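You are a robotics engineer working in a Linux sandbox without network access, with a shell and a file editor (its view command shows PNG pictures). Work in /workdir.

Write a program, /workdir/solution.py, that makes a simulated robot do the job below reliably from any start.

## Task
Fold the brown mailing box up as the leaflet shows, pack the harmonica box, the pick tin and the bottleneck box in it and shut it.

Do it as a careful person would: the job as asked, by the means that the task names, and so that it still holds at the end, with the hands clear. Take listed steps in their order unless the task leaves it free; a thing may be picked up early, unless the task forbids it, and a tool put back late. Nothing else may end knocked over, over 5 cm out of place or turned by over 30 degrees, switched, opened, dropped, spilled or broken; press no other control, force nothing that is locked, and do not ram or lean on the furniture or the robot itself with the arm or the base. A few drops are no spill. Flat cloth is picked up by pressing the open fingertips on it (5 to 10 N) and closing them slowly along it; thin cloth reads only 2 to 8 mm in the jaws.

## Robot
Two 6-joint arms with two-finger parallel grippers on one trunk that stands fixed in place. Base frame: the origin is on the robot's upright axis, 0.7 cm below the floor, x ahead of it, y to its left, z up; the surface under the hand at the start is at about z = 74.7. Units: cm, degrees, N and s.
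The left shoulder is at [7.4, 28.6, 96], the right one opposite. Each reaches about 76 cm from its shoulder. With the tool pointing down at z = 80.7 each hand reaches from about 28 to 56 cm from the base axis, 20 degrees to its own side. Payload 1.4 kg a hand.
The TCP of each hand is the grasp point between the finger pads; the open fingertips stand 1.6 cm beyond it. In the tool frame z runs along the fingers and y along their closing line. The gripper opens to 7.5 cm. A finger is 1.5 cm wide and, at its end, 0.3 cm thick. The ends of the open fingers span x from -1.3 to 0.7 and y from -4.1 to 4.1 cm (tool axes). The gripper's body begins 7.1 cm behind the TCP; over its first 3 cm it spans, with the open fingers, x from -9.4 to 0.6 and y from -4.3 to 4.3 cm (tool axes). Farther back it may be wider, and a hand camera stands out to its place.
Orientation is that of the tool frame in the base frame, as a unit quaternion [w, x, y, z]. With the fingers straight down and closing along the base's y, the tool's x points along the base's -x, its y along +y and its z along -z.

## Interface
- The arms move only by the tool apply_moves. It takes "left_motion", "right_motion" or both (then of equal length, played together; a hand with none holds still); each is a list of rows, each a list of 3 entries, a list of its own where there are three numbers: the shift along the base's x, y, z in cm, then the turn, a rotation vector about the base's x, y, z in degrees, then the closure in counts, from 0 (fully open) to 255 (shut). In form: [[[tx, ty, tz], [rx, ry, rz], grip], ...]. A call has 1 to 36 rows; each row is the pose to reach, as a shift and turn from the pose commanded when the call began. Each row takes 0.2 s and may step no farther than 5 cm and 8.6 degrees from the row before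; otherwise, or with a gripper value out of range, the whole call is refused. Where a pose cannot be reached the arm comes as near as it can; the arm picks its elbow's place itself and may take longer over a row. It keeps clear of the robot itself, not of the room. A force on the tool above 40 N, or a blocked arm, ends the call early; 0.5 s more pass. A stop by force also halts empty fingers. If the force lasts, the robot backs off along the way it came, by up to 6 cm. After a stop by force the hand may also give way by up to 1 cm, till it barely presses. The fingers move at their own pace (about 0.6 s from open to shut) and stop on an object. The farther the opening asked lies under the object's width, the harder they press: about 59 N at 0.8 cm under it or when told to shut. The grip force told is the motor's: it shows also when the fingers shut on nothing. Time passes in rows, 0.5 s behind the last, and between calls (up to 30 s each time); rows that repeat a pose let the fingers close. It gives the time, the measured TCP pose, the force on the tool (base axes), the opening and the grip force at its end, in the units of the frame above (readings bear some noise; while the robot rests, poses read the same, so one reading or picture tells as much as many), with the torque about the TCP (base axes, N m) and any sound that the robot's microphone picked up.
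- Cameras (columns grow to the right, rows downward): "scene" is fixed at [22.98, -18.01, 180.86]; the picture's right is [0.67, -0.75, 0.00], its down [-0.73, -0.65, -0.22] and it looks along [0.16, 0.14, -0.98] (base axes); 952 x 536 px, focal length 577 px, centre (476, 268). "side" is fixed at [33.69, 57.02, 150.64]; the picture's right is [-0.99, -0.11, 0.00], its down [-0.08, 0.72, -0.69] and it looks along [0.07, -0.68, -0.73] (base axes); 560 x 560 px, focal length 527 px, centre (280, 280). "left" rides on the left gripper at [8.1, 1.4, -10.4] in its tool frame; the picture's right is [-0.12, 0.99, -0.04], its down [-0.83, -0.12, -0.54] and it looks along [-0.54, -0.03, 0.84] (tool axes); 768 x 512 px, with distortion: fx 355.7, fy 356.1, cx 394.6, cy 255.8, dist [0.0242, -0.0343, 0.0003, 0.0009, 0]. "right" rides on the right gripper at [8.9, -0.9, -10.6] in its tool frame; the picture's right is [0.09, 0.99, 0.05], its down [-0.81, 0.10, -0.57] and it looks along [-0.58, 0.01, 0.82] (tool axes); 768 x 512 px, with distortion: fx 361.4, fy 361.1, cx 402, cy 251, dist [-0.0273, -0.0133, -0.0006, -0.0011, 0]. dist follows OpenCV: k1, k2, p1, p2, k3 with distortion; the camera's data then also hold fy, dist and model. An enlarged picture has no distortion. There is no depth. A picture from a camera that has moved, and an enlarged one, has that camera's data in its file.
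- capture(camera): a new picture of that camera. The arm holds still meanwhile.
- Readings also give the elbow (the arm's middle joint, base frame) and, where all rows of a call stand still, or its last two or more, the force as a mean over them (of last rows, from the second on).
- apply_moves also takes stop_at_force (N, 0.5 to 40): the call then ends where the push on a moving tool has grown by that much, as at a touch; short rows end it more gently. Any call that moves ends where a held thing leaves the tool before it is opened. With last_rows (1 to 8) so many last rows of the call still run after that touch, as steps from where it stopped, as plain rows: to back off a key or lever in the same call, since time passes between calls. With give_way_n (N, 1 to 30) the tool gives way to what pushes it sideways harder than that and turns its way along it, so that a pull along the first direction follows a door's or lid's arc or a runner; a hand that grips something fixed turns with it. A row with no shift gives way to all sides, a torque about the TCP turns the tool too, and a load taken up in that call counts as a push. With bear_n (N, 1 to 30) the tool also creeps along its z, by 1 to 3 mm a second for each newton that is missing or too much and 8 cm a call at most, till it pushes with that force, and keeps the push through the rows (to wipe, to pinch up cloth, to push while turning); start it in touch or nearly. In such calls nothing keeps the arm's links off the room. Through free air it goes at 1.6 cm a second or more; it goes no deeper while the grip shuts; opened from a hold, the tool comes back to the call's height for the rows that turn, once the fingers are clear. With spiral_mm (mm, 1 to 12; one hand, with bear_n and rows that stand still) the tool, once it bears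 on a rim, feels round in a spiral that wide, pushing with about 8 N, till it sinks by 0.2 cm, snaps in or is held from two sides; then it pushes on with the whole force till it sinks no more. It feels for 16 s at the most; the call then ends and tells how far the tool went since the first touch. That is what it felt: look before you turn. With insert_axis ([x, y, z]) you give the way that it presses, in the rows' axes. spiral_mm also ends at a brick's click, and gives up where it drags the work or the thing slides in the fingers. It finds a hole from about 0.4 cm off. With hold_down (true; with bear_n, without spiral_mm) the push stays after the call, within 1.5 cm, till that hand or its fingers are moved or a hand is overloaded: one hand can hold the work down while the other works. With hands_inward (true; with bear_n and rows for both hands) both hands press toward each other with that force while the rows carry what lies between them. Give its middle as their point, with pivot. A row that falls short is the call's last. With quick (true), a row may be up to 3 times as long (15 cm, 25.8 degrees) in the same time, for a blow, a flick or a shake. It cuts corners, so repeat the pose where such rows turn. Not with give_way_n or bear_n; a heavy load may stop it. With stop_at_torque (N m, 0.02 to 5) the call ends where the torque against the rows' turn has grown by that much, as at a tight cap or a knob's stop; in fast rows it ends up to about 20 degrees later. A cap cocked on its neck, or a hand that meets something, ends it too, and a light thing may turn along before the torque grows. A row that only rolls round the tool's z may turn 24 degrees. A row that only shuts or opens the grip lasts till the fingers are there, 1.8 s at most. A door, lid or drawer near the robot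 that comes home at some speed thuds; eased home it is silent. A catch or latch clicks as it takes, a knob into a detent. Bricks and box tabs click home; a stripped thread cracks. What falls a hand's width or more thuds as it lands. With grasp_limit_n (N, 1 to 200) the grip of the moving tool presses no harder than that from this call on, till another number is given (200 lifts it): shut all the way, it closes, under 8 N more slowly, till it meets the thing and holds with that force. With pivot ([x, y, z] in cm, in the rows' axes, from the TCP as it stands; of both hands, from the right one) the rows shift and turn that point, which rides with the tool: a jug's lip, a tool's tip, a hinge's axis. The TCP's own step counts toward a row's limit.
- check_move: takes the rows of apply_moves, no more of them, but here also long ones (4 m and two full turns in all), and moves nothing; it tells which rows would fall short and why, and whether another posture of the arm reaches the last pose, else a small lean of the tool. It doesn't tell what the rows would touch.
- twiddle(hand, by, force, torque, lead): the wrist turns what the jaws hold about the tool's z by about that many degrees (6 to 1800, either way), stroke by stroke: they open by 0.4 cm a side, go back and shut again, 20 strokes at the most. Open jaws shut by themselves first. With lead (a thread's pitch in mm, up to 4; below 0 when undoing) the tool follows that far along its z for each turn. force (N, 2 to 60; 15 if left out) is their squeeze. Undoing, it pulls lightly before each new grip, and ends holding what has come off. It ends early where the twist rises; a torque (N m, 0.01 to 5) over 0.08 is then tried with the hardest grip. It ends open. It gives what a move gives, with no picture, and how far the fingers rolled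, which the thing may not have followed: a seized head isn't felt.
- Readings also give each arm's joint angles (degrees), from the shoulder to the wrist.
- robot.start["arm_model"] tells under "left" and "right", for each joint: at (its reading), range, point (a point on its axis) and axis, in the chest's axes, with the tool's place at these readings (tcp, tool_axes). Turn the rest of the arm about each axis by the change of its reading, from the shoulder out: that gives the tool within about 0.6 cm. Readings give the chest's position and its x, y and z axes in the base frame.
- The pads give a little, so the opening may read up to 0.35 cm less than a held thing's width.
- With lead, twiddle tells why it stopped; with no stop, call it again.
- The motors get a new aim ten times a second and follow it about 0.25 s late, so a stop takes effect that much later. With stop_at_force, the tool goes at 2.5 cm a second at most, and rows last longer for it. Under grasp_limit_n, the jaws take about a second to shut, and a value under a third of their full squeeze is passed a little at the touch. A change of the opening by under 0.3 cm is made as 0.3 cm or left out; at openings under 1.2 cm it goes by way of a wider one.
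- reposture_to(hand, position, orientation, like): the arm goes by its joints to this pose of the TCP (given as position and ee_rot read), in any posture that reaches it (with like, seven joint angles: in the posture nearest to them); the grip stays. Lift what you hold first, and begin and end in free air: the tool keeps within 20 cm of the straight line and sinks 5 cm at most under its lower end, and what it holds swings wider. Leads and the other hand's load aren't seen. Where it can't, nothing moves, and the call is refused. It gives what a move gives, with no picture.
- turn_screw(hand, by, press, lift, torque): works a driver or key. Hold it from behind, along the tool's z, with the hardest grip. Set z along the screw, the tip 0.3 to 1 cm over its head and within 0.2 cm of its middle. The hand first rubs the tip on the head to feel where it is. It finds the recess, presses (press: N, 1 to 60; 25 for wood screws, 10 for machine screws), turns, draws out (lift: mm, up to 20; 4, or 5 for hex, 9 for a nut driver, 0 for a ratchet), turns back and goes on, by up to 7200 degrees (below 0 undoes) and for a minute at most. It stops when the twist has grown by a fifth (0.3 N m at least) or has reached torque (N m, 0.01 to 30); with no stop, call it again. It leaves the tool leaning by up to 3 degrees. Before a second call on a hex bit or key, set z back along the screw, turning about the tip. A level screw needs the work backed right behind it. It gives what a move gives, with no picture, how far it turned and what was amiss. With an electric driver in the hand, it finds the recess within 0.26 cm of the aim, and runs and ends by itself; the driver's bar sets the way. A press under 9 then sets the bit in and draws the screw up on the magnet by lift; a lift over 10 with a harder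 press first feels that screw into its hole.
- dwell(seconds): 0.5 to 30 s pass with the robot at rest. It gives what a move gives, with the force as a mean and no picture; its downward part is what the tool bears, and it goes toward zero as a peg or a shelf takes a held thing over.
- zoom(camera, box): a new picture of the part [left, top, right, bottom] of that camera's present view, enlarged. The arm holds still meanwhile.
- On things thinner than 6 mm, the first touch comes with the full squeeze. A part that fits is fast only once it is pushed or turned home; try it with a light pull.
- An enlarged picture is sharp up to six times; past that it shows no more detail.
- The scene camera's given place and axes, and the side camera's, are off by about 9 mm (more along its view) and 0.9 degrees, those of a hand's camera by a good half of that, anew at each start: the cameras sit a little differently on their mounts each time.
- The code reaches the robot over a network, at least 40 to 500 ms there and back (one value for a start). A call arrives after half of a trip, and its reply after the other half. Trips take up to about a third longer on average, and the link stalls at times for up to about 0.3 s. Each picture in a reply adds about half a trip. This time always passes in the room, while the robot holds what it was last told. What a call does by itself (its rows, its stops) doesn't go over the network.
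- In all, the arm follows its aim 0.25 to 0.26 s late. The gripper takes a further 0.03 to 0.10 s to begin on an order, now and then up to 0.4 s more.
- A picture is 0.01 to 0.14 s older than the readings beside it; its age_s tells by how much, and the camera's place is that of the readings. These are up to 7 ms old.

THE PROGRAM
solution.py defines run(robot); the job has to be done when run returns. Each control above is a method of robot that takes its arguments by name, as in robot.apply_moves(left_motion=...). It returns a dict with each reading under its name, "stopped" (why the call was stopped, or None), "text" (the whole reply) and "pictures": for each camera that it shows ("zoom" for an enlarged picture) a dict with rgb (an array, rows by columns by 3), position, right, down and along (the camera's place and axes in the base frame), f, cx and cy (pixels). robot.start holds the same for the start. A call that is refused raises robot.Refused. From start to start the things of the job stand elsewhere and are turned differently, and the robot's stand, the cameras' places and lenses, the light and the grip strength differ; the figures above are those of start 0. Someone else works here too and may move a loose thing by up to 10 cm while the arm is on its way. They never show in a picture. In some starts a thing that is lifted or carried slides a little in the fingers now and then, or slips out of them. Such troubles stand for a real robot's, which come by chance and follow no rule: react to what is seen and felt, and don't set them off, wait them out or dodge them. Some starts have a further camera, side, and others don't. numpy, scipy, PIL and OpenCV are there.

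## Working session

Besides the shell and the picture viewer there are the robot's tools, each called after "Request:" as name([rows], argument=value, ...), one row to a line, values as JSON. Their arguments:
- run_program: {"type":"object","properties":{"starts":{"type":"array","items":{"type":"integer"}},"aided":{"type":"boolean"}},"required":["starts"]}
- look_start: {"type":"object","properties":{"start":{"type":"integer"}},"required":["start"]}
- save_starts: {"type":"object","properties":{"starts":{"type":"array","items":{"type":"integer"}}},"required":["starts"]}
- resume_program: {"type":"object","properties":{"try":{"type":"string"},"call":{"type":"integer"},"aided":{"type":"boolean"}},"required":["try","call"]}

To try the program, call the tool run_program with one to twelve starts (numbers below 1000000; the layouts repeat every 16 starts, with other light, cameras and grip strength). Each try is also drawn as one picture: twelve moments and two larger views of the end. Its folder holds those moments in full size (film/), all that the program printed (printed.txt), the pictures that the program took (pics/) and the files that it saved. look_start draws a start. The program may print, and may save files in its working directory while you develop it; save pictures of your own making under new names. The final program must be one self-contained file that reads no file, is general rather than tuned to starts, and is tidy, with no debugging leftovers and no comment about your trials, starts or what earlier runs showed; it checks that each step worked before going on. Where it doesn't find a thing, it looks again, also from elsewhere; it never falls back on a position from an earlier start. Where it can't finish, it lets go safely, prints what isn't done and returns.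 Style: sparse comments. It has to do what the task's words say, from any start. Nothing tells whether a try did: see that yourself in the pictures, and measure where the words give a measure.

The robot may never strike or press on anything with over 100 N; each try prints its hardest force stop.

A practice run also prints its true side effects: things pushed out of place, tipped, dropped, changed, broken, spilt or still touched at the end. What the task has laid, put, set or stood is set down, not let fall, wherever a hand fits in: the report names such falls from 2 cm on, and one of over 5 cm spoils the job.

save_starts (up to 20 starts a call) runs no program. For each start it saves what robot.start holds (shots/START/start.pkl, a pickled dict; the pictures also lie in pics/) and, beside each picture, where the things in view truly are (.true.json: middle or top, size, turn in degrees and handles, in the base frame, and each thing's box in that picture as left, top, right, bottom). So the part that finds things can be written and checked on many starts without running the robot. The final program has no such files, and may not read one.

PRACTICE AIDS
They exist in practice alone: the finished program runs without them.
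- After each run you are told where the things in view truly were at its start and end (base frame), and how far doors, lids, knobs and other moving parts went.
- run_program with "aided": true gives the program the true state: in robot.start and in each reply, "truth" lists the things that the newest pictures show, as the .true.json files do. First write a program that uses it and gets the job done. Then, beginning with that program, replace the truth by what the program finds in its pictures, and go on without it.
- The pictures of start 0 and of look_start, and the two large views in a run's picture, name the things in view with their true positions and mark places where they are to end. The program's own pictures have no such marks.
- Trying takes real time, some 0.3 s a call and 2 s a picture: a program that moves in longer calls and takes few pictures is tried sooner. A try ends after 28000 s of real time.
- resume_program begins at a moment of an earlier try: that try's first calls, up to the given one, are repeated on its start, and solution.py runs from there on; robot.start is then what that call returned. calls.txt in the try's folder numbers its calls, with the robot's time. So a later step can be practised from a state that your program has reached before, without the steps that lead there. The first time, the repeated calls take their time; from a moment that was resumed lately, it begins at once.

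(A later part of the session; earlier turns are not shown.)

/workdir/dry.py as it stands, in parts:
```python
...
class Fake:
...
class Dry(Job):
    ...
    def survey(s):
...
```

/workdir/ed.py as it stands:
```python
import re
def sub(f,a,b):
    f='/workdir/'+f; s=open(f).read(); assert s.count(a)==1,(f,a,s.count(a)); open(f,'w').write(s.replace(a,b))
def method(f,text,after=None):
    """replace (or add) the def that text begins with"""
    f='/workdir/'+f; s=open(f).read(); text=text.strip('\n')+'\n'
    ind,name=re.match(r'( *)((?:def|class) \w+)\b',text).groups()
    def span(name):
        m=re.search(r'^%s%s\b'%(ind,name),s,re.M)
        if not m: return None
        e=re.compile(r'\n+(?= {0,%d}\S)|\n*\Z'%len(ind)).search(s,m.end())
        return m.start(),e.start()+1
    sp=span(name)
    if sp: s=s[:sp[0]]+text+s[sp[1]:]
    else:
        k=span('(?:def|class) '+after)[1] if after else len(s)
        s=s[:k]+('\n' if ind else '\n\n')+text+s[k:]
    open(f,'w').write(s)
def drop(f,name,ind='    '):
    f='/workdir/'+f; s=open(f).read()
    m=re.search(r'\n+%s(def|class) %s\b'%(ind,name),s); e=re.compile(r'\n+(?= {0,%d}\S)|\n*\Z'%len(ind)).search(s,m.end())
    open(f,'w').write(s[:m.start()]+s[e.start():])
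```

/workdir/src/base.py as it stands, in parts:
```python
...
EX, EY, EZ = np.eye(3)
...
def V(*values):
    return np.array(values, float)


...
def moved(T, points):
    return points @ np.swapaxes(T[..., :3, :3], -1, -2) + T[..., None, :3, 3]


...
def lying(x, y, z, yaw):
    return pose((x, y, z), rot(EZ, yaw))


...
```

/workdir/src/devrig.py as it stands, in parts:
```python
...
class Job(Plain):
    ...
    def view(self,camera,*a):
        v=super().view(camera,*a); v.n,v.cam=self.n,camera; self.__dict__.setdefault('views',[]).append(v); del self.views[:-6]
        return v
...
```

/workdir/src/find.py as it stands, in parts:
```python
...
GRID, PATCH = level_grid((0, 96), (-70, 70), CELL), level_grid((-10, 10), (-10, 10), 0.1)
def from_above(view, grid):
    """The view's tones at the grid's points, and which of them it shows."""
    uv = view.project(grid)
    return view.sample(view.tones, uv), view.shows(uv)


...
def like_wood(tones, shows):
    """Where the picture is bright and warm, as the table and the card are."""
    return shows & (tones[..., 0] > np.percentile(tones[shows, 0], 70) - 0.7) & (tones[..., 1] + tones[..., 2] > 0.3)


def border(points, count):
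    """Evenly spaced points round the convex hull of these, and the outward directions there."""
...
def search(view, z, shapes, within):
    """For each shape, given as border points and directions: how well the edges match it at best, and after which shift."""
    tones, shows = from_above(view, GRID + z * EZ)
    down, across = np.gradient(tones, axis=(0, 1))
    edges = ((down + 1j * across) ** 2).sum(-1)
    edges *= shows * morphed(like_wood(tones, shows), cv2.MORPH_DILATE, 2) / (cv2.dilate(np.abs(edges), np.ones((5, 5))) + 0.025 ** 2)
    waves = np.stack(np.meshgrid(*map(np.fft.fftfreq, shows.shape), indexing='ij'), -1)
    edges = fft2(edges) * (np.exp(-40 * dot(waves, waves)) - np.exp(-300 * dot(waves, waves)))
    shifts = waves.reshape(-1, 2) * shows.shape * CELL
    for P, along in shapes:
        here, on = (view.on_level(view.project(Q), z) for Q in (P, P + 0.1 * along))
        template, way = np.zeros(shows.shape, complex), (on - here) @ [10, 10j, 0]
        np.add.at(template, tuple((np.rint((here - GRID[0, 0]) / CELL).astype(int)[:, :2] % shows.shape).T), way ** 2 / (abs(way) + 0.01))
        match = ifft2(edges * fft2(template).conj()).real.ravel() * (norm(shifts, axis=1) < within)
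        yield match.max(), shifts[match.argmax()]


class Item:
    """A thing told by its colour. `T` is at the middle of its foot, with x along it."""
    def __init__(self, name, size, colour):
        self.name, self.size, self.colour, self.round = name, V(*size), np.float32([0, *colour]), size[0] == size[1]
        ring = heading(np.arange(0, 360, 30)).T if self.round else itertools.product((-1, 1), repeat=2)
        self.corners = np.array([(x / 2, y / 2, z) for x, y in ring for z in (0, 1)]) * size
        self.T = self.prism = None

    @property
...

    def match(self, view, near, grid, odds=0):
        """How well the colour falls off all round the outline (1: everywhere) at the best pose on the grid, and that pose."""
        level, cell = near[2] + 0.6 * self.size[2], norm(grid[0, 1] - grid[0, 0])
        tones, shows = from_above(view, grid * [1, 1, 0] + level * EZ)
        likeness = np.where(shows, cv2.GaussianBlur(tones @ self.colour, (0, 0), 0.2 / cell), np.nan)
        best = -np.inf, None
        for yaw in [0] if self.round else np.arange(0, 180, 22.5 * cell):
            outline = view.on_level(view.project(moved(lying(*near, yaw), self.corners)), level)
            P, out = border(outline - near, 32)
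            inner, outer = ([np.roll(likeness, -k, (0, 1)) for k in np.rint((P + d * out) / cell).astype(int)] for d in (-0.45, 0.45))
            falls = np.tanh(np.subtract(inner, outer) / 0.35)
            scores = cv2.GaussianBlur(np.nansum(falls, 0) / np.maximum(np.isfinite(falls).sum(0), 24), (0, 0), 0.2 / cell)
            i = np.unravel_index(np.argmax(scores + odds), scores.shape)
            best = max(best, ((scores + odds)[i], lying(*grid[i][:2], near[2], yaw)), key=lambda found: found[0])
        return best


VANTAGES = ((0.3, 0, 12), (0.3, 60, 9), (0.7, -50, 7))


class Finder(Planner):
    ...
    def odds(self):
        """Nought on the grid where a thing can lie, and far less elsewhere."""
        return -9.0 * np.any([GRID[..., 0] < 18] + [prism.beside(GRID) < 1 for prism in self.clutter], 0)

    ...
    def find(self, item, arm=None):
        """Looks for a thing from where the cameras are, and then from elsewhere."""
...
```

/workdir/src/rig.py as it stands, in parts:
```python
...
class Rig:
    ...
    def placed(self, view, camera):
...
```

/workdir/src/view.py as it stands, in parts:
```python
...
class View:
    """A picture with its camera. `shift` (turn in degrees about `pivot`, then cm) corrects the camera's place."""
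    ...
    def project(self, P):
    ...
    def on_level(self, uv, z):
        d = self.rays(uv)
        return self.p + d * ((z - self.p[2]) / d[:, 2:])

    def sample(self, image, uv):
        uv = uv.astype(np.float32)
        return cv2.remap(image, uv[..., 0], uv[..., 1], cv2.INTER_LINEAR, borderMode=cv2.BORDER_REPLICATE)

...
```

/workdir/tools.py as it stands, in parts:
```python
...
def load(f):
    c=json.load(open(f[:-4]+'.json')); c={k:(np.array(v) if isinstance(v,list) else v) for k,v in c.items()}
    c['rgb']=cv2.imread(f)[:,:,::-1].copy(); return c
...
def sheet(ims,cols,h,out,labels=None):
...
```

View /workdir/runs/080_start7/film.png

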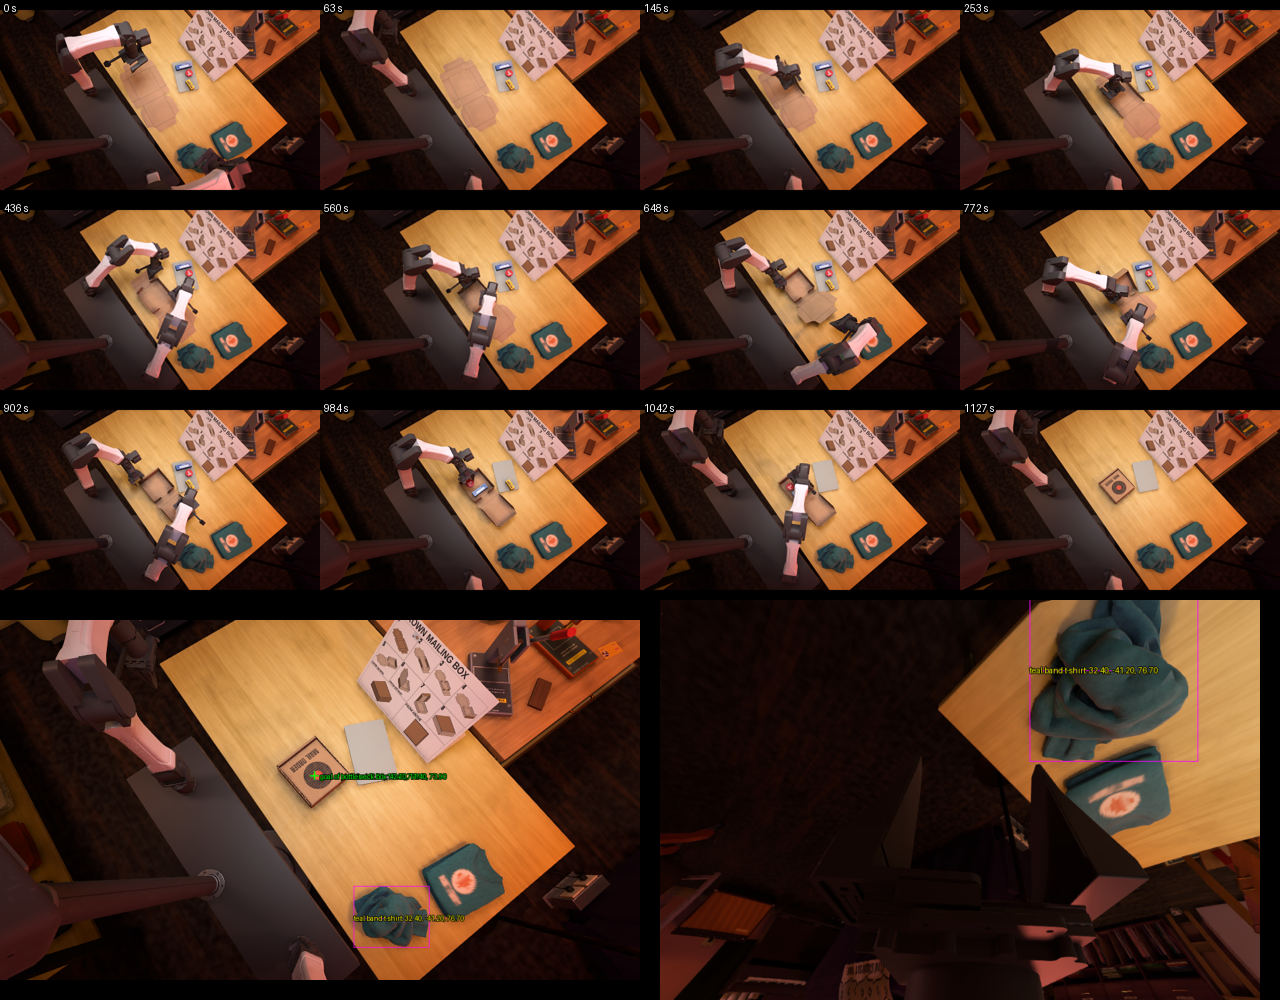

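```bash
cd /workdir && ls -la --time-style=full-iso runs/080_start7/ | grep -v '\.jpg\|f0.*pkl\|i0.*pkl' | head -30; ls runs/080_start7/pics | wc -l; awk '{print $2,$3}' runs/080_start7/calls.txt | head -5; head -5 runs/080_start7/calls.txt | cut -c1-200; cut -d' ' -f1-12 runs/080_start7/calls.txt | grep -o 'apply_moves\|zoom\|capture\|dwell\|reposture_to' | sort | uniq -c; ls runs | tr '\n' ' '; cat dev.py; nproc
```

```text
total 48752
drwxr-xr-x  4 agent agent   12288 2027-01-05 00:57:57.814827281 +0000 .
drwxr-xr-x 85 agent agent    4096 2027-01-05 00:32:34.626771610 +0000 ..
-rw-r--r--  1 agent agent   12107 1970-01-01 00:00:00.000000000 +0000 calls.txt
drwxr-xr-x  2 agent agent    4096 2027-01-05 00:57:57.698827277 +0000 film
-rw-r--r--  1 agent agent 1478655 1970-01-01 00:00:00.000000000 +0000 film.png
-rw-r--r--  1 agent agent    3520 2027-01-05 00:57:25.242826090 +0000 log.txt
-rw-r--r--  1 agent agent   28588 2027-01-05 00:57:31.516035024 +0000 long.txt
-rw-r--r--  1 agent agent   87896 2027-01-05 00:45:53.810800819 +0000 mark_fold_back.txt
-rw-r--r--  1 agent agent   62136 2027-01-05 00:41:39.650130499 +0000 mark_fold_ears.txt
-rw-r--r--  1 agent agent   62136 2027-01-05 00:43:41.490447127 +0000 mark_fold_front.txt
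-rw-r--r--  1 agent agent   61960 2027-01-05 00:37:25.045246875 +0000 mark_fold_sides.txt
-rw-r--r--  1 agent agent   62456 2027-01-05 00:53:24.670109557 +0000 mark_fold_wings.txt
-rw-r--r--  1 agent agent   62476 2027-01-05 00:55:58.285528561 +0000 mark_pack_all.txt
-rw-r--r--  1 agent agent   61344 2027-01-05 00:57:25.242826090 +0000 mark_shut_lid.txt
-rw-r--r--  1 agent agent   60884 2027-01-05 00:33:43.306774120 +0000 mark_survey.txt
-rw-r--r--  1 agent agent  702230 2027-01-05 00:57:31.516035024 +0000 moves.pkl
drwxr-xr-x  2 agent agent   20480 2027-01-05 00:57:20.944408004 +0000 pics
-rw-r--r--  1 agent agent       0 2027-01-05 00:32:34.925624178 +0000 printed.txt
-rw-r--r--  1 agent agent    3375 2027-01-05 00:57:22.992900792 +0000 shots.pkl
-rw-r--r--  1 agent agent  102998 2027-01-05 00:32:34.629263155 +0000 solution.py
454
3.2 s
5.9 s
6.3 s
6.9 s
8.3 s
1 3.2 s apply_moves
2 5.9 s apply_moves
3 6.3 s capture
4 6.9 s capture
5 8.3 s capture
    321 apply_moves
    120 capture
     20 dwell
    103 zoom
002_start5 004_start1 005_start4 006_start4 007_start10 007_start13 007_start4 008_start4 009_start4 010_start4 011_start4 012_start4 013_start4 014_start4 015_start4 016_start4 017_start4 018_start1 018_start2 018_start4 019_start4 020_start14 021_start14 022_start14 023_start14 024_start14 025_start14 026_start14 027_start14 028_start10 029_start10 030_start10 031_start10 032_start13 033_start13 033_start4 034_start7 035_start7 036_start7 037_start7 038_start7 039_start7 040_start7 041_start7 042_start7 043_start7 044_start7 045_start7 046_start7 047_start7 048_start7 049_start7 050_start7 051_start7 052_start7 053_start7 054_start7 055_start7 056_start7 057_start7 058_start7 059_start7 060_start7 061_start7 062_start7 063_start7 064_start7 065_start7 066_start7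 067_start7 068_start7 069_start7 070_start7 071_start7 072_start7 073_start7 074_start7 075_start7 076_start7 077_start7 078_start7 079_start7 080_start7 import sys,os; sys.path.insert(0,'/workdir')
from tools import *
for f in ['base','model','arm','view','belief','rig','plan','find','job','pack','devrig']:
    if os.path.exists(f'/workdir/src/{f}.py'): exec(compile(open(f'/workdir/src/{f}.py').read(),f'/workdir/src/{f}.py','exec'))
2
```

```bash
cd /workdir && ls runs/080_start7/pics | head -30; ls runs/080_start7/pics | sed 's/.*_//' | sort | uniq -c; cat src/devlib.py | head -60; cat tools.py
```

```text
000_left.json
000_left.png
000_right.json
000_right.png
000_scene.json
000_scene.png
000_side.json
000_side.png
004_scene.json
004_scene.png
005_scene.json
005_scene.png
006_side.json
006_side.png
007_zoom.json
007_zoom.png
008_zoom.json
008_zoom.png
011_right.json
011_right.png
012_zoom.json
012_zoom.png
013_right.json
013_right.png
015_right.json
015_right.png
017_zoom.json
017_zoom.png
018_right.json
018_right.png
     46 left.json
     46 left.png
     36 right.json
     36 right.png
     40 scene.json
     40 scene.png
      2 side.json
      2 side.png
    103 zoom.json
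    103 zoom.png
import numpy as np, cv2, pickle, time, json, re
from scipy.spatial.transform import Rotation as Rot

EX, EY, EZ = np.eye(3)
TIP = np.array([-0.25, 0.0, 1.6])
def V(*a): return np.array(a, float)
def unit(v): return np.asarray(v, float) / np.linalg.norm(v)
def rot(axis, deg): return Rot.from_rotvec(unit(axis) * np.radians(deg)).as_matrix()
def rotvec(R): return np.degrees(Rot.from_matrix(R).as_rotvec())
def from_rotvec(v): return Rot.from_rotvec(np.radians(v)).as_matrix()
def quat(q): return Rot.from_quat([q[1], q[2], q[3], q[0]]).as_matrix()
def sind(a): return np.sin(np.radians(a))
def cosd(a): return np.cos(np.radians(a))
def frame(z, x):
    z = unit(z); x = unit(np.asarray(x, float) - z * np.dot(x, z))
    return np.column_stack([x, np.cross(z, x), z])

def joints(side, tcp, R):
    w = tcp - R @ V(4.4, 0, 16.67) - V(6, 30 * side, 96)
    head = np.arctan2(w[1], w[0])
    r = V(np.cos(head), np.sin(head), 0); n = np.cross(EZ, r)
    z = R[:, 2]
    d = unit(z - n * (z @ n))
    k = w - 7.4 * d - 2 * r
    kr, kz = k @ r, k[2]
    L = np.hypot(kr, kz)
    c = np.clip((L * L - 26.4 ** 2 - 25.23 ** 2) / (2 * 26.4 * 25.23), -1, 1)
    e = np.arccos(c)
    q2 = np.degrees(np.arctan2(kr, kz) - np.arctan2(25.23 * np.sin(e), 26.4 + 25.23 * c))
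    q3 = np.degrees(e) + 13.76
    q4 = np.degrees(np.arctan2(d @ r, d[2])) % 360 - q2 - q3
    q5 = np.degrees(np.arcsin(z @ n))
    x0 = np.cross(n, d)
    q6 = np.degrees(np.arctan2(np.cross(x0, R[:, 0]) @ z, x0 @ R[:, 0]))
    return V(np.degrees(head), q2, q3, q4, q5, q6), L

class Arm:
    def __init__(s, name, r):
        s.name = name; s.side = 1 if name == 'left' else -1
        s.read(r); s.cp, s.cR = s.p.copy(), s.R.copy()
        s.grip = int(np.clip(round(255 * (1 - s.width / 7.5)), 0, 255))
    def read(s, r):
        n = s.name
        s.p = V(*r[n + '_position']); s.R = quat(r[n + '_ee_rot']); s.F = V(*r[n + '_contact_force'])
        s.width = r[n + '_grip_width']; s.q = r[n + '_joint angles']
    @property
    def tip(s): return s.p + s.R @ TIP
    @property
    def ctip(s): return s.cp + s.cR @ TIP

class Rig:
    def __init__(s, robot):
        s.robot = robot; s.L = Arm('left', robot.start); s.R = Arm('right', robot.start)
        s.truth = {}; s.n = 0; s.shots = []; s.take(robot.start); s.scene = robot.start['pictures'].get('scene')
    def take(s, r):
        if 'left_position' in r: s.L.read(r); s.R.read(r); s.t = r['t']
        for t in r.get('truth') or []: s.truth[t['name'].replace('brown mailing box', '').strip() or 'base'] = t
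        for k in r:
            if 'sound' in k or 'heard' in k: print('   SOUND', k, r[k])
        s.last = r
import numpy as np, cv2, json, glob, pickle, sys, os
def lastrun(k=1): return sorted(glob.glob('/workdir/runs/*'),key=lambda f:(int(os.path.basename(f).split('_')[0]),os.path.getmtime(f)))[-k]
def load(f):
    c=json.load(open(f[:-4]+'.json')); c={k:(np.array(v) if isinstance(v,list) else v) for k,v in c.items()}
    c['rgb']=cv2.imread(f)[:,:,::-1].copy(); return c
_c={}
def pic(run,n):
    if run not in _c:
        fs=sorted([f for f in glob.glob(f'{run}/pics/*.png') if not os.path.basename(f).startswith('000_')],key=lambda f:int(os.path.basename(f).split('_')[0]))
        S=pickle.load(open(run+'/shots.pkl','rb')); _c[run]=dict(zip([s['n'] for s in S],fs[-len(S):]))
    return load(_c[run][n])
def proj(c,P):
    d=np.asarray(P,float)-c['position']; z=d@c['along']; x=d@c['right']/z; y=d@c['down']/z
    if 'dist' in c:
        k1,k2,p1,p2,k3=c['dist']; r=x*x+y*y; s=1+k1*r+k2*r*r+k3*r**3
        x,y=x*s+2*p1*x*y+p2*(r+2*x*x),y*s+p1*(r+2*y*y)+2*p2*x*y
    return np.stack([c['cx']+c['f']*x,c['cy']+c.get('fy',c['f'])*y],-1)
def sheet(ims,cols,h,out,labels=None):
    T=[]
    for i,im in enumerate(ims):
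        im=cv2.resize(im,(int(im.shape[1]*h/im.shape[0]),h),interpolation=cv2.INTER_AREA)
        if labels: 
            cv2.putText(im,labels[i],(3,16),0,0.55,(0,0,0),3); cv2.putText(im,labels[i],(3,16),0,0.55,(255,255,255),1)
        T.append(im)
    rows=[np.hstack(T[i:i+cols]) for i in range(0,len(T),cols)]
    W=max(r.shape[1] for r in rows)
    cv2.imwrite(out,np.vstack([np.pad(r,((0,2),(0,W-r.shape[1]),(0,0))) for r in rows]))
if __name__=='__main__':
    import argparse
    a=argparse.ArgumentParser(); a.add_argument('-r',default=None); a.add_argument('-t',default=''); a.add_argument('-c',type=int,default=4); a.add_argument('-H',type=int,default=330); a.add_argument('-n',default=None); a.add_argument('-g',type=float,default=1.0)
    a=a.parse_args(); run=lastrun() if a.r is None else (lastrun(int(a.r)) if a.r.isdigit() and len(a.r)<3 else glob.glob(f'/workdir/runs/{a.r}*')[0])
    import re
    S=pickle.load(open(run+'/shots.pkl','rb')); ims=[];lab=[]
    for s in S:
        if not re.search(a.t,s['tag']): continue
        if a.n and not eval(a.n,{'n':s['n']}): continue
        im=cv2.imread(run+'/v%04d.jpg'%s['n'])
        if s['cam']=='scene' and not s['tag'].startswith('full'): im=im[:,178:774]
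        if a.g!=1: im=(255*(im/255.)**a.g).astype(np.uint8)
        ims.append(im.copy()); lab.append(f"{s['n']} {s['tag']}")
    sheet(ims,a.c,a.H,'/workdir/tmp/v.png',lab); print(run,len(ims))
```

```bash
cd /workdir && for r in runs/018* runs/033* runs/007*; do echo $r; ls -l --time-style=full-iso -t $r | grep -v 1970 | sed -n '2p;$p' | awk '{print $7,$9}'; done
cat > tmp/u.py <<'E'
from dev import *
def unpack(d):
    v=View.__new__(View); v.__dict__.update(d['view']); v.rgb=cv2.imdecode(d['rgb'],1); v.free=cv2.imdecode(d['free'],0)
    log=np.log(cv2.GaussianBlur(v.rgb.astype(np.float32),(0,0),0.7)+12); v.tones=log@np.float32([[1/3,1.4,0.5],[1/3,-1.4,0.5],[1/3,0,-1.0]]); return v
def rundir(r): return sorted(glob.glob(f'/workdir/runs/{r}*'))[0]
def getp(r,name):
    d=pickle.load(open(f'{rundir(r)}/{name}.pkl','rb')); d['views']=[unpack(v) for v in d['views']]; return d
E
cp tmp/u.py u.py
cat > tmp/t7.py <<'E'
from u import *
d=getp('080','i0033'); it=Item('harmonica box', (11, 3.45, 2.5), (-0.3, -1)); near=d['near']; print(near)
for v in d['views']:
    for p in (V(56.7,1,74.8),V(66.5,11.5,74.8)):
        s,T=it.match(v,p,PATCH*0.6+p) if 0 else it.match(v,p,PATCH+p,-9.*(norm(PATCH,axis=-1)>3)); print(v.cam,s,T[:3,3])
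E
./py tmp/t7.py; python3 tools.py -r 080 -n 'n in (32,33,455,456,477,478,479,507)' -c 4 -H 380
```

```text
runs/018_start1
16:36:05.843156192 film
16:33:34.140998816 solution.py
runs/018_start2
16:36:52.827157909 film
16:33:35.361972383 solution.py
runs/018_start4
16:36:54.895157985 film
16:33:23.762106365 solution.py
runs/033_start13
17:58:08.891336126 film
17:58:03.315443650 solution.py
runs/033_start4
17:58:14.803336342 film
17:58:09.292848074 solution.py
runs/007_start10
15:59:49.763076658 film
15:56:56.599878960 solution.py
runs/007_start13
15:59:48.663076618 film
15:56:56.868992584 solution.py
runs/007_start4
15:59:50.723076693 film
15:56:49.415070067 solution.py
[ 58.   -10.    73.88]
scene 0.39242796310847927 [55.2  2.4 74.8]
scene 0.6414985629392341 [66.4 11.4 74.8]
side 0.41369673973528515 [57.   3.9 74.8]
side 0.5791398465940041 [66.4 11.3 74.8]
/workdir/runs/080_start7 8
```

View /workdir/tmp/v.png

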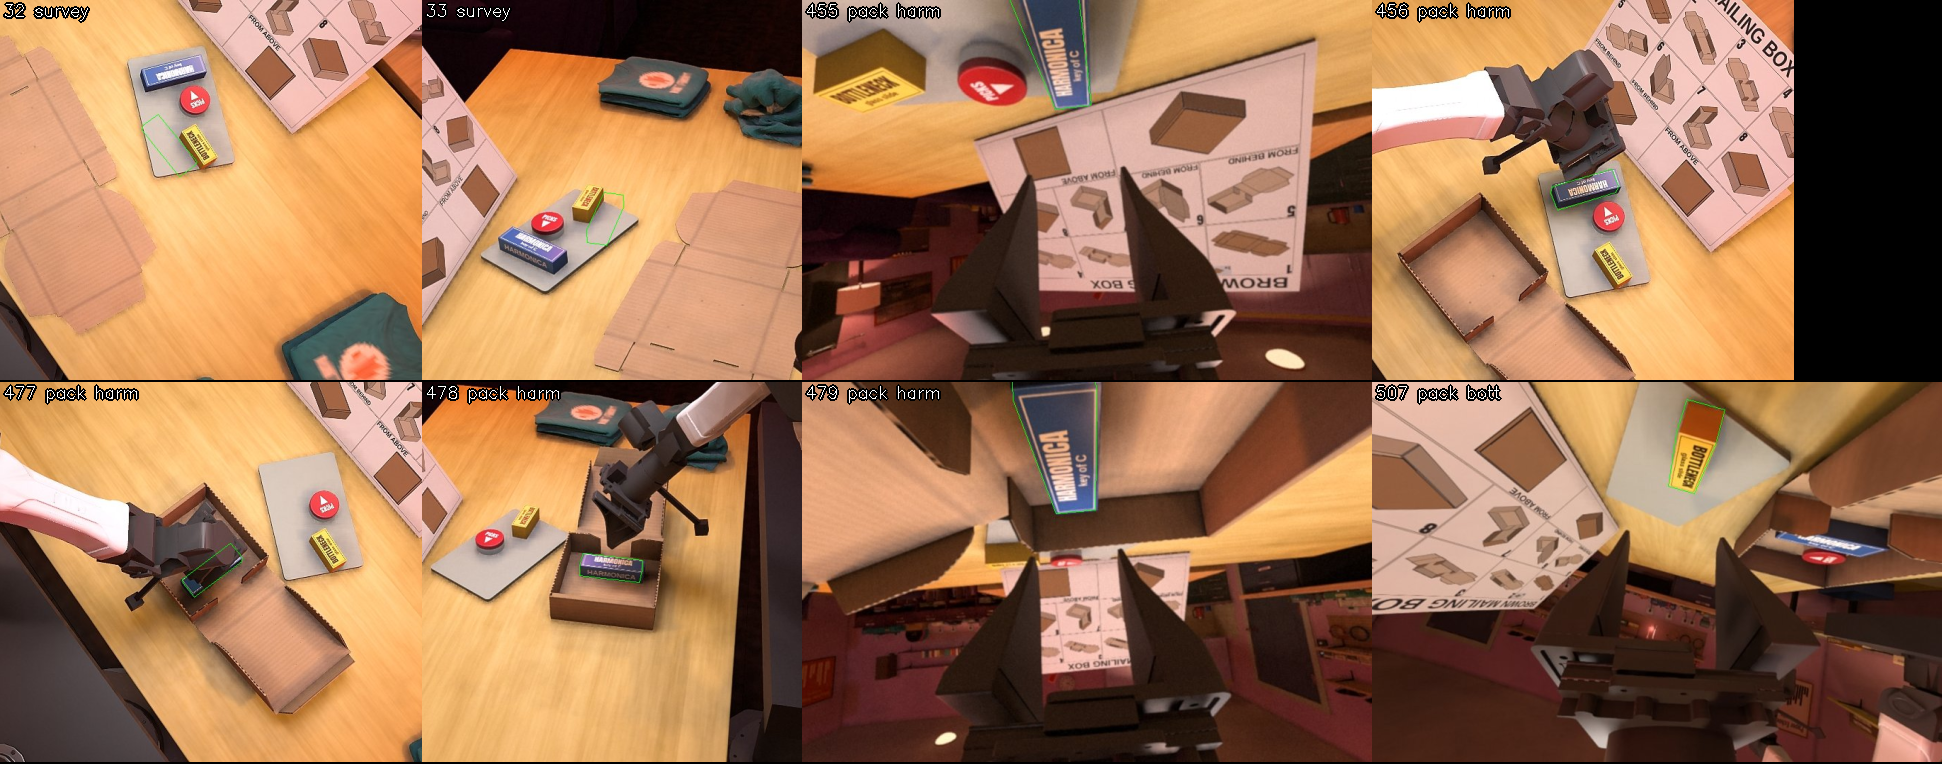

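```bash
cd /workdir && cat > tmp/t7.py <<'E'
from u import *
its=[Item('harmonica box', (11, 3.45, 2.5), (-0.3, -1)), Item('pick tin', (5.25, 5.25, 2.2), (1, -0.3)),Item('bottleneck box', (7.2, 3, 3), (-0.6, 1))]
out=[]
for k in range(32):
    st=pickle.load(open(f'shots/{k}/start.pkl','rb')); tr={t['name']:t for f in glob.glob(f'shots/{k}/**/*.true.json',recursive=True) for t in json.load(open(f))['things']}
    for cam in ('scene','side'):
        v=View(st['pictures'][cam]); z=tr['brown mailing box']['centre'][2]
        tones,shows=from_above(v,GRID+z*EZ); wood=np.median(tones[like_wood(tones,shows)],0); row=[]
        for it in its:
            if it.name not in tr: row+=[np.nan]*6; continue
            t=tr[it.name]; p=V(*t['centre'][:2],t['foot_top_z'][0]); s,T=it.match(v,p,PATCH+p,-9.*(norm(PATCH,axis=-1)>4))
            level=p[2]+0.6*it.size[2]; P,o=border(v.on_level(v.project(moved(T,it.corners)),level),32)
            L=[v.sample(v.tones,v.project(np.c_[P+d*o,np.full(32,level)])[None])[0]@it.colour-wood@it.colour for d in(-0.45,0.45)]
            row+=[s,*np.percentile(L[0],[20,50,80]),*np.percentile(L[1],[50,85])]
        out.append(row)
out=np.array(out)
for c in (0,1): print(np.nanpercentile(out[c::2],[0,10,50,90,100],axis=0).round(2))
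E
./py tmp/t7.py
```

```text
[[ 0.23  0.34  0.39  0.43  0.21  0.31  0.12 -0.35 -0.28 -0.17 -0.47 -0.45  0.18 -0.26 -0.02 -0.01 -0.42 -0.39]
 [ 0.45  0.54  0.59  0.7   0.31  0.37  0.89  0.2   0.43  0.61 -0.37 -0.33  0.58  0.01  0.1   0.23 -0.33 -0.27]
 [ 0.7   0.72  0.86  0.97  0.47  0.57  0.94  0.49  0.69  0.87 -0.26 -0.22  0.79  0.26  0.38  0.45 -0.08 -0.05]
 [ 0.76  0.91  1.06  1.19  0.68  0.76  0.97  0.88  1.05  1.2  -0.01  0.04  0.91  0.62  0.67  0.82  0.07  0.09]
 [ 0.77  1.08  1.25  1.36  0.82  0.84  0.98  1.01  1.16  1.38  0.03  0.09  0.95  0.73  0.85  1.26  0.13  0.18]]
[[ 0.36  0.17  0.29  0.45 -0.17  0.25  0.24 -0.34 -0.17  0.14 -0.44 -0.43  0.18 -0.36 -0.14 -0.09 -0.46 -0.44]
 [ 0.43  0.37  0.43  0.6   0.2   0.33  0.46 -0.23  0.13  0.51 -0.34 -0.33  0.5  -0.03  0.13  0.29 -0.33 -0.2 ]
 [ 0.66  0.59  0.74  0.96  0.42  0.57  0.76  0.05  0.34  0.8  -0.22 -0.15  0.75  0.22  0.42  0.54 -0.11 -0.01]
 [ 0.78  0.75  0.95  1.14  0.58  0.73  0.95  0.56  0.82  1.29 -0.03  0.07  0.9   0.49  0.55  0.75  0.02  0.09]
 [ 0.84  0.89  1.13  1.26  0.66  0.8   0.97  0.79  1.08  1.54  0.04  0.22  0.91  0.59  0.68  1.19  0.12  0.16]]
```

```bash
cd /workdir && sed -i 's|falls = np.tanh(np.subtract(inner, outer) / 0.35)|falls = np.tanh(np.subtract(inner, outer) / SC - OFF)|' src/find.py && cat > tmp/t7.py <<'E'
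import dev
from u import *
from dry import Fake,Dry
P=[(0.35,0),(0.2,0.3),(0.12,0.5),(0.1,1)]
out=[]
for k in range(int(sys.argv[1]),32,2):
    g=Dry(Fake(k)); g.log=lambda *a:0; g.survey()
    for cam in ('scene','side'):
        v=g.placed(g.fixed[cam],cam)
        for it in g.items:
            p=it.place; 
            if v.shows(v.project(moved(it.T,it.corners))).mean()<1: continue
            away=norm((GRID-p)[...,:2],axis=-1); row=[k,cam=='side',g.items.index(it)]
            for dev.SC,dev.OFF in P:
                row+=[it.match(v,p,GRID,-9.*(away>4))[0],it.match(v,p,GRID,g.odds()-9.*(away<6))[0]]
            out.append(row)
np.save(f'/workdir/tmp/m{sys.argv[1]}.npy',out)
E
sed -i '1i SC,OFF=0.35,0' src/find.py; (./py tmp/t7.py 0 & ./py tmp/t7.py 1; wait); python3 -c "
import numpy as np; np.set_printoptions(suppress=True,linewidth=200)
a=np.vstack([np.load(f'/workdir/tmp/m{i}.npy') for i in (0,1)])
for it in range(3):
  b=a[a[:,2]==it]; print(it,len(b)); print('true',np.percentile(b[:,3::2],[0,5,20,50],axis=0).T.round(2).tolist()); print('false',np.percentile(b[:,4::2],[50,90,100],axis=0).T.round(2).tolist()); print('margin',np.percentile(b[:,3::2]-b[:,4::2],[0,5,20],axis=0).T.round(2).tolist())
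"
```

```text
0 56
true [[0.33, 0.39, 0.55, 0.67], [0.27, 0.34, 0.54, 0.76], [0.3, 0.41, 0.58, 0.86], [0.16, 0.23, 0.46, 0.82]]
false [[0.49, 0.59, 0.66], [0.48, 0.6, 0.65], [0.53, 0.63, 0.73], [0.43, 0.58, 0.63]]
margin [[-0.14, -0.1, 0.02], [-0.19, -0.1, 0.05], [-0.16, -0.12, 0.06], [-0.3, -0.18, 0.03]]
1 60
true [[0.13, 0.36, 0.62, 0.87], [-0.05, 0.28, 0.6, 0.91], [-0.07, 0.3, 0.68, 0.94], [-0.28, 0.17, 0.56, 0.92]]
false [[0.38, 0.5, 0.59], [0.31, 0.47, 0.6], [0.36, 0.51, 0.73], [0.23, 0.42, 0.62]]
margin [[-0.35, -0.13, 0.23], [-0.46, -0.2, 0.24], [-0.53, -0.19, 0.23], [-0.63, -0.23, 0.23]]
2 57
true [[0.18, 0.51, 0.66, 0.77], [0.02, 0.53, 0.72, 0.82], [0.03, 0.66, 0.79, 0.9], [-0.23, 0.54, 0.73, 0.87]]
false [[0.39, 0.51, 0.71], [0.36, 0.55, 0.79], [0.43, 0.61, 0.88], [0.31, 0.51, 0.83]]
margin [[-0.12, 0.01, 0.22], [-0.21, -0.02, 0.28], [-0.32, 0.01, 0.25], [-0.4, -0.03, 0.34]]
```

```bash
cd /workdir && cat > tmp/t8.py <<'E'
from u import *
a=np.vstack([np.load(f'/workdir/tmp/m{i}.npy') for i in (0,1)]); a=a[np.argsort(a[:,7]-a[:,8])][:24]; ims=[];lab=[]
for r in a:
    k=int(r[0]); st=pickle.load(open(f'shots/{k}/start.pkl','rb')); tr={t['name']:t for f in glob.glob(f'shots/{k}/**/*.true.json',recursive=True) for t in json.load(open(f))['things']}
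    v=View(st['pictures'][('scene','side')[int(r[1])]]); n=('harmonica box','pick tin','bottleneck box')[int(r[2])]; u=v.project(V(*tr[n]['centre']))
    ims.append(cv2.resize(cv2.getRectSubPix(v.rgb[:,:,::-1].copy(),(110,110),tuple(map(float,u))),None,fx=2,fy=2)); lab.append('%d %s %s %.2f %.2f'%(k,'cs'[int(r[1])],n[:4],r[7],r[8]))
sheet(ims,8,220,'tmp/v.png',lab)
E
./py tmp/t8.py
```

```text
(no output)
```

View /workdir/tmp/v.png

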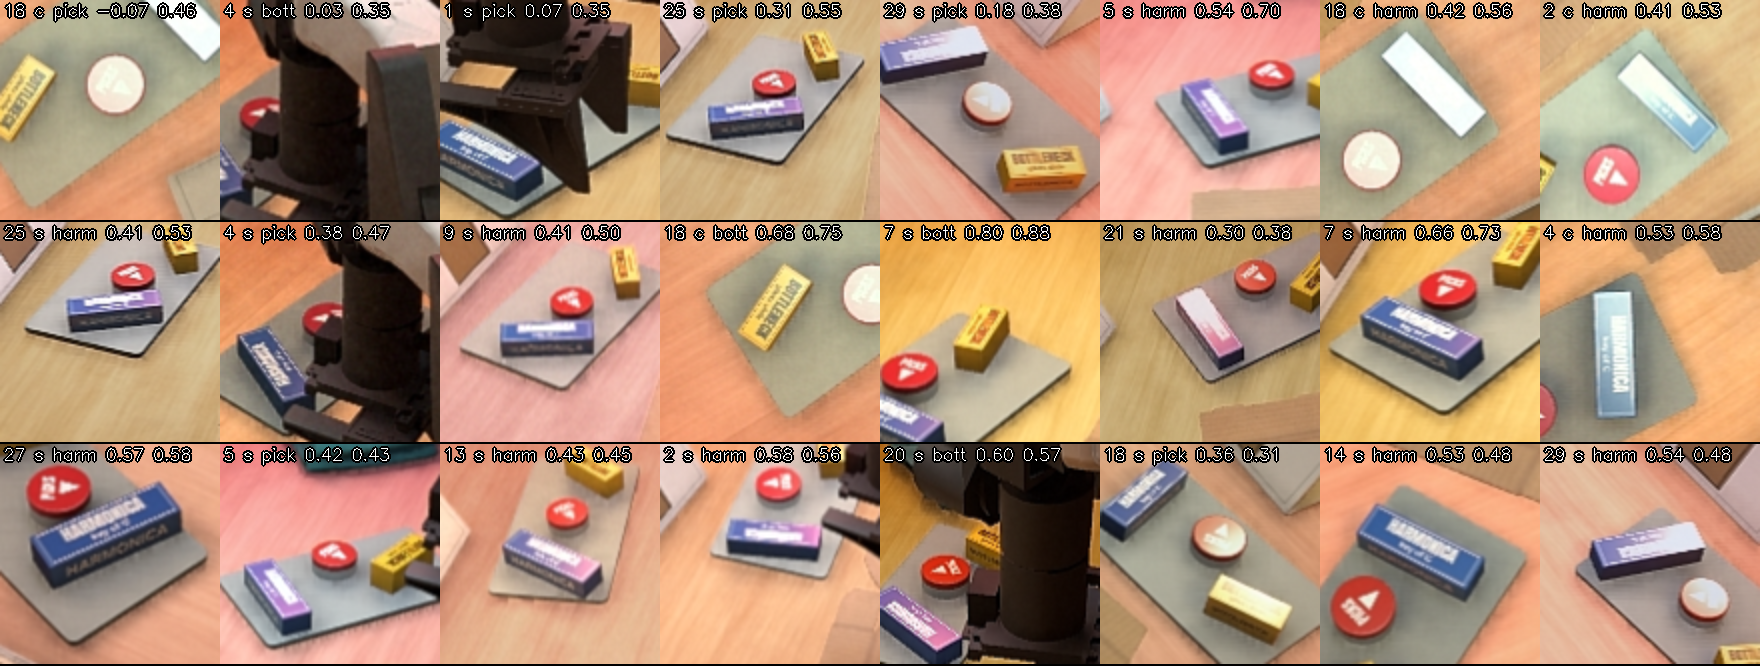

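```bash
cd /workdir && cat > tmp/e.py <<'E'
from ed import *
f='src/find.py'
method(f,'''
    def match(self, view, near, grid, odds=0):
        """The best pose on the grid, after how well (1 at most) edges follow its outline and the colour falls off across them."""
        def at(image, offsets):
            return np.array([np.roll(image, -k, (0, 1)) for k in np.rint(offsets / cell).astype(int)])
        level, cell = near[2] + 0.6 * self.size[2], norm(grid[0, 1] - grid[0, 0])
        tones, shows = from_above(view, grid * [1, 1, 0] + level * EZ)
        tones = cv2.GaussianBlur(tones, (0, 0), 0.2 / cell)
        likeness, edges = np.where(shows, tones @ self.colour, np.nan), edge_field(tones)
        edges /= np.abs(edges) + (FL * cell) ** 2
        best = -np.inf, None
        for yaw in [0] if self.round else np.arange(0, 180, 22.5 * cell):
            P, out = border(view.on_level(view.project(moved(lying(*near, yaw), self.coloured)), level) - near, 32)
            falls = np.tanh((at(likeness, P - 0.45 * out) - at(likeness, P + 0.45 * out)) / SC)
            fits = (at(edges, P) * np.complex64(out @ [1, -1j])[:, None, None] ** 2).real * (1 - OFF + OFF * falls)
            scores = cv2.GaussianBlur(np.nansum(fits, 0) / np.maximum(np.isfinite(fits).sum(0), 24), (0, 0), 0.2 / cell)
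            i = np.unravel_index(np.argmax(scores + odds), scores.shape)
            best = max(best, ((scores + odds)[i], lying(*grid[i][:2], near[2], yaw)), key=lambda found: found[0])
        return best
''')
sub(f,"        self.T = self.prism = None\n","        self.coloured = np.maximum(self.corners, V(-99, -99, 0.6 * size[2] * self.round))\n        self.T = self.prism = None\n")
method(f,'''
def edge_field(tones):
    """Squared gradients as complex numbers, so that an edge's two senses agree."""
    down, across = np.gradient(tones, axis=(0, 1))
    return ((down + 1j * across) ** 2).sum(-1)
''',after='from_above')
sub(f,'''    down, across = np.gradient(tones, axis=(0, 1))
    edges = ((down + 1j * across) ** 2).sum(-1)
    edges *=''','''    edges = edge_field(tones)
    edges *=''')
sub(f,'SC,OFF=0.35,0','SC,OFF,FL=0.2,0.3,0.15')
sub('tmp/t7.py','dev.SC,dev.OFF in','dev.SC,dev.OFF,dev.FL in')
sub('tmp/t7.py','P=[(0.35,0),(0.2,0.3),(0.12,0.5),(0.1,1)]','P=[(0.2,0.3,0.15),(0.2,0.3,0.08),(0.2,0.15,0.15),(0.2,0.45,0.1)]')
E
./py tmp/e.py; cat > tmp/t9.py <<'E'
import numpy as np; np.set_printoptions(suppress=True,linewidth=200)
a=np.vstack([np.load(f'/workdir/tmp/m{i}.npy') for i in (0,1)])
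for it in range(3):
  b=a[a[:,2]==it]; print(it,len(b)); print('true',np.percentile(b[:,3::2],[0,5,20,50],axis=0).T.round(2).tolist()); print('false',np.percentile(b[:,4::2],[50,90,100],axis=0).T.round(2).tolist()); print('margin',np.percentile(b[:,3::2]-b[:,4::2],[0,5,20],axis=0).T.round(2).tolist())
E
(./py tmp/t7.py 0 & ./py tmp/t7.py 1; wait); python3 tmp/t9.py
```

```text
0 56
true [[0.47, 0.54, 0.64, 0.69], [0.57, 0.62, 0.68, 0.75], [0.53, 0.59, 0.65, 0.71], [0.47, 0.55, 0.65, 0.71]]
false [[0.5, 0.58, 0.67], [0.54, 0.62, 0.69], [0.53, 0.63, 0.68], [0.5, 0.6, 0.67]]
margin [[-0.06, 0.01, 0.12], [-0.01, 0.03, 0.13], [-0.04, 0.0, 0.1], [-0.05, 0.01, 0.11]]
1 60
true [[0.24, 0.59, 0.87, 0.89], [0.26, 0.64, 0.89, 0.91], [0.29, 0.67, 0.87, 0.89], [0.2, 0.55, 0.88, 0.9]]
false [[0.39, 0.45, 0.59], [0.42, 0.49, 0.62], [0.42, 0.48, 0.62], [0.38, 0.46, 0.59]]
margin [[-0.19, 0.15, 0.43], [-0.19, 0.17, 0.41], [-0.19, 0.2, 0.39], [-0.21, 0.06, 0.44]]
2 57
true [[0.37, 0.63, 0.71, 0.78], [0.44, 0.67, 0.76, 0.81], [0.42, 0.64, 0.73, 0.79], [0.36, 0.62, 0.73, 0.79]]
false [[0.52, 0.62, 0.78], [0.56, 0.64, 0.81], [0.57, 0.65, 0.81], [0.5, 0.6, 0.77]]
margin [[-0.14, -0.03, 0.15], [-0.13, -0.03, 0.15], [-0.14, -0.05, 0.12], [-0.15, -0.01, 0.18]]
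```

```bash
cd /workdir && sed -i '1s/.*/SC,OFF,FL=0.2,0.35,0.09/' src/find.py && cat > tmp/t7.py <<'E'
import dev
from u import *
from dry import Fake,Dry
out=[]
for k in range(int(sys.argv[1]),32,2):
    g=Dry(Fake(k)); g.log=lambda *a:0; g.survey()
    for cam in ('scene','side'):
        v=g.placed(g.fixed[cam],cam)
        for it in g.items:
            p=it.place; 
            if v.shows(v.project(moved(it.T,it.corners))).mean()<1: continue
            away=norm((GRID-p)[...,:2],axis=-1); row=[k,cam=='side',g.items.index(it)]
            for odds in (-9.*(away>4),g.odds()-9.*(away<6)-norm((GRID-g.items[1].place)[...,:2],axis=-1)/100):
                s,T=it.match(v,p,GRID,odds); s2,T=it.match(v,T[:3,3],PATCH+T[:3,3],-9.*(norm(PATCH,axis=-1)>2))
                im=v.rgb[:,:,::-1].copy(); cv2.polylines(im,[cv2.convexHull(np.int32(v.project(moved(T,it.corners))*16))],True,(0,255,0),1,cv2.LINE_AA,4)
                row+=[s,s2,cv2.getRectSubPix(im,(90,90),tuple(map(float,v.project(T[:3,3]))))]
            out.append(row)
pickle.dump(out,open(f'/workdir/tmp/m{sys.argv[1]}.pkl','wb'))
E
cat > tmp/t8.py <<'E'
from u import *
a=sum([pickle.load(open(f'/workdir/tmp/m{i}.pkl','rb')) for i in (0,1)],[])
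for it in range(3):
    b=np.array([[r[3],r[4],r[6],r[7]] for r in a if r[2]==it]); print(np.percentile(b,[0,5,20,50,90,100],axis=0).T.round(2))
t=sorted(a,key=lambda r:r[4])[:9]; f=sorted(a,key=lambda r:-r[7])[:9]+sorted(a,key=lambda r:r[3]-r[6])[:9]
sheet([cv2.resize(i,None,fx=2,fy=2) for i in [r[5] for r in t]+[r[8] for r in f]],9,180,'tmp/v.png',['%d%s%d %.2f %.2f'%(r[0],'cs'[r[1]],r[2],r[3],r[4]) for r in t]+['%d%s%d %.2f %.2f/%.2f'%(r[0],'cs'[r[1]],r[2],r[6],r[7],r[3]) for r in f])
E
(./py tmp/t7.py 0 & ./py tmp/t7.py 1; wait); ./py tmp/t8.py
```

```text
[[0.53 0.59 0.67 0.73 0.82 0.85]
 [0.6  0.63 0.72 0.81 0.85 0.9 ]
 [0.27 0.29 0.32 0.37 0.44 0.51]
 [0.32 0.36 0.41 0.45 0.53 0.65]]
[[0.24 0.61 0.89 0.9  0.92 0.93]
 [0.21 0.64 0.91 0.93 0.93 0.94]
 [0.12 0.16 0.19 0.22 0.31 0.4 ]
 [0.21 0.23 0.26 0.3  0.42 0.92]]
[[0.41 0.65 0.75 0.8  0.84 0.89]
 [0.41 0.67 0.79 0.85 0.88 0.91]
 [0.25 0.27 0.29 0.32 0.39 0.63]
 [0.29 0.31 0.35 0.41 0.56 0.8 ]]
```

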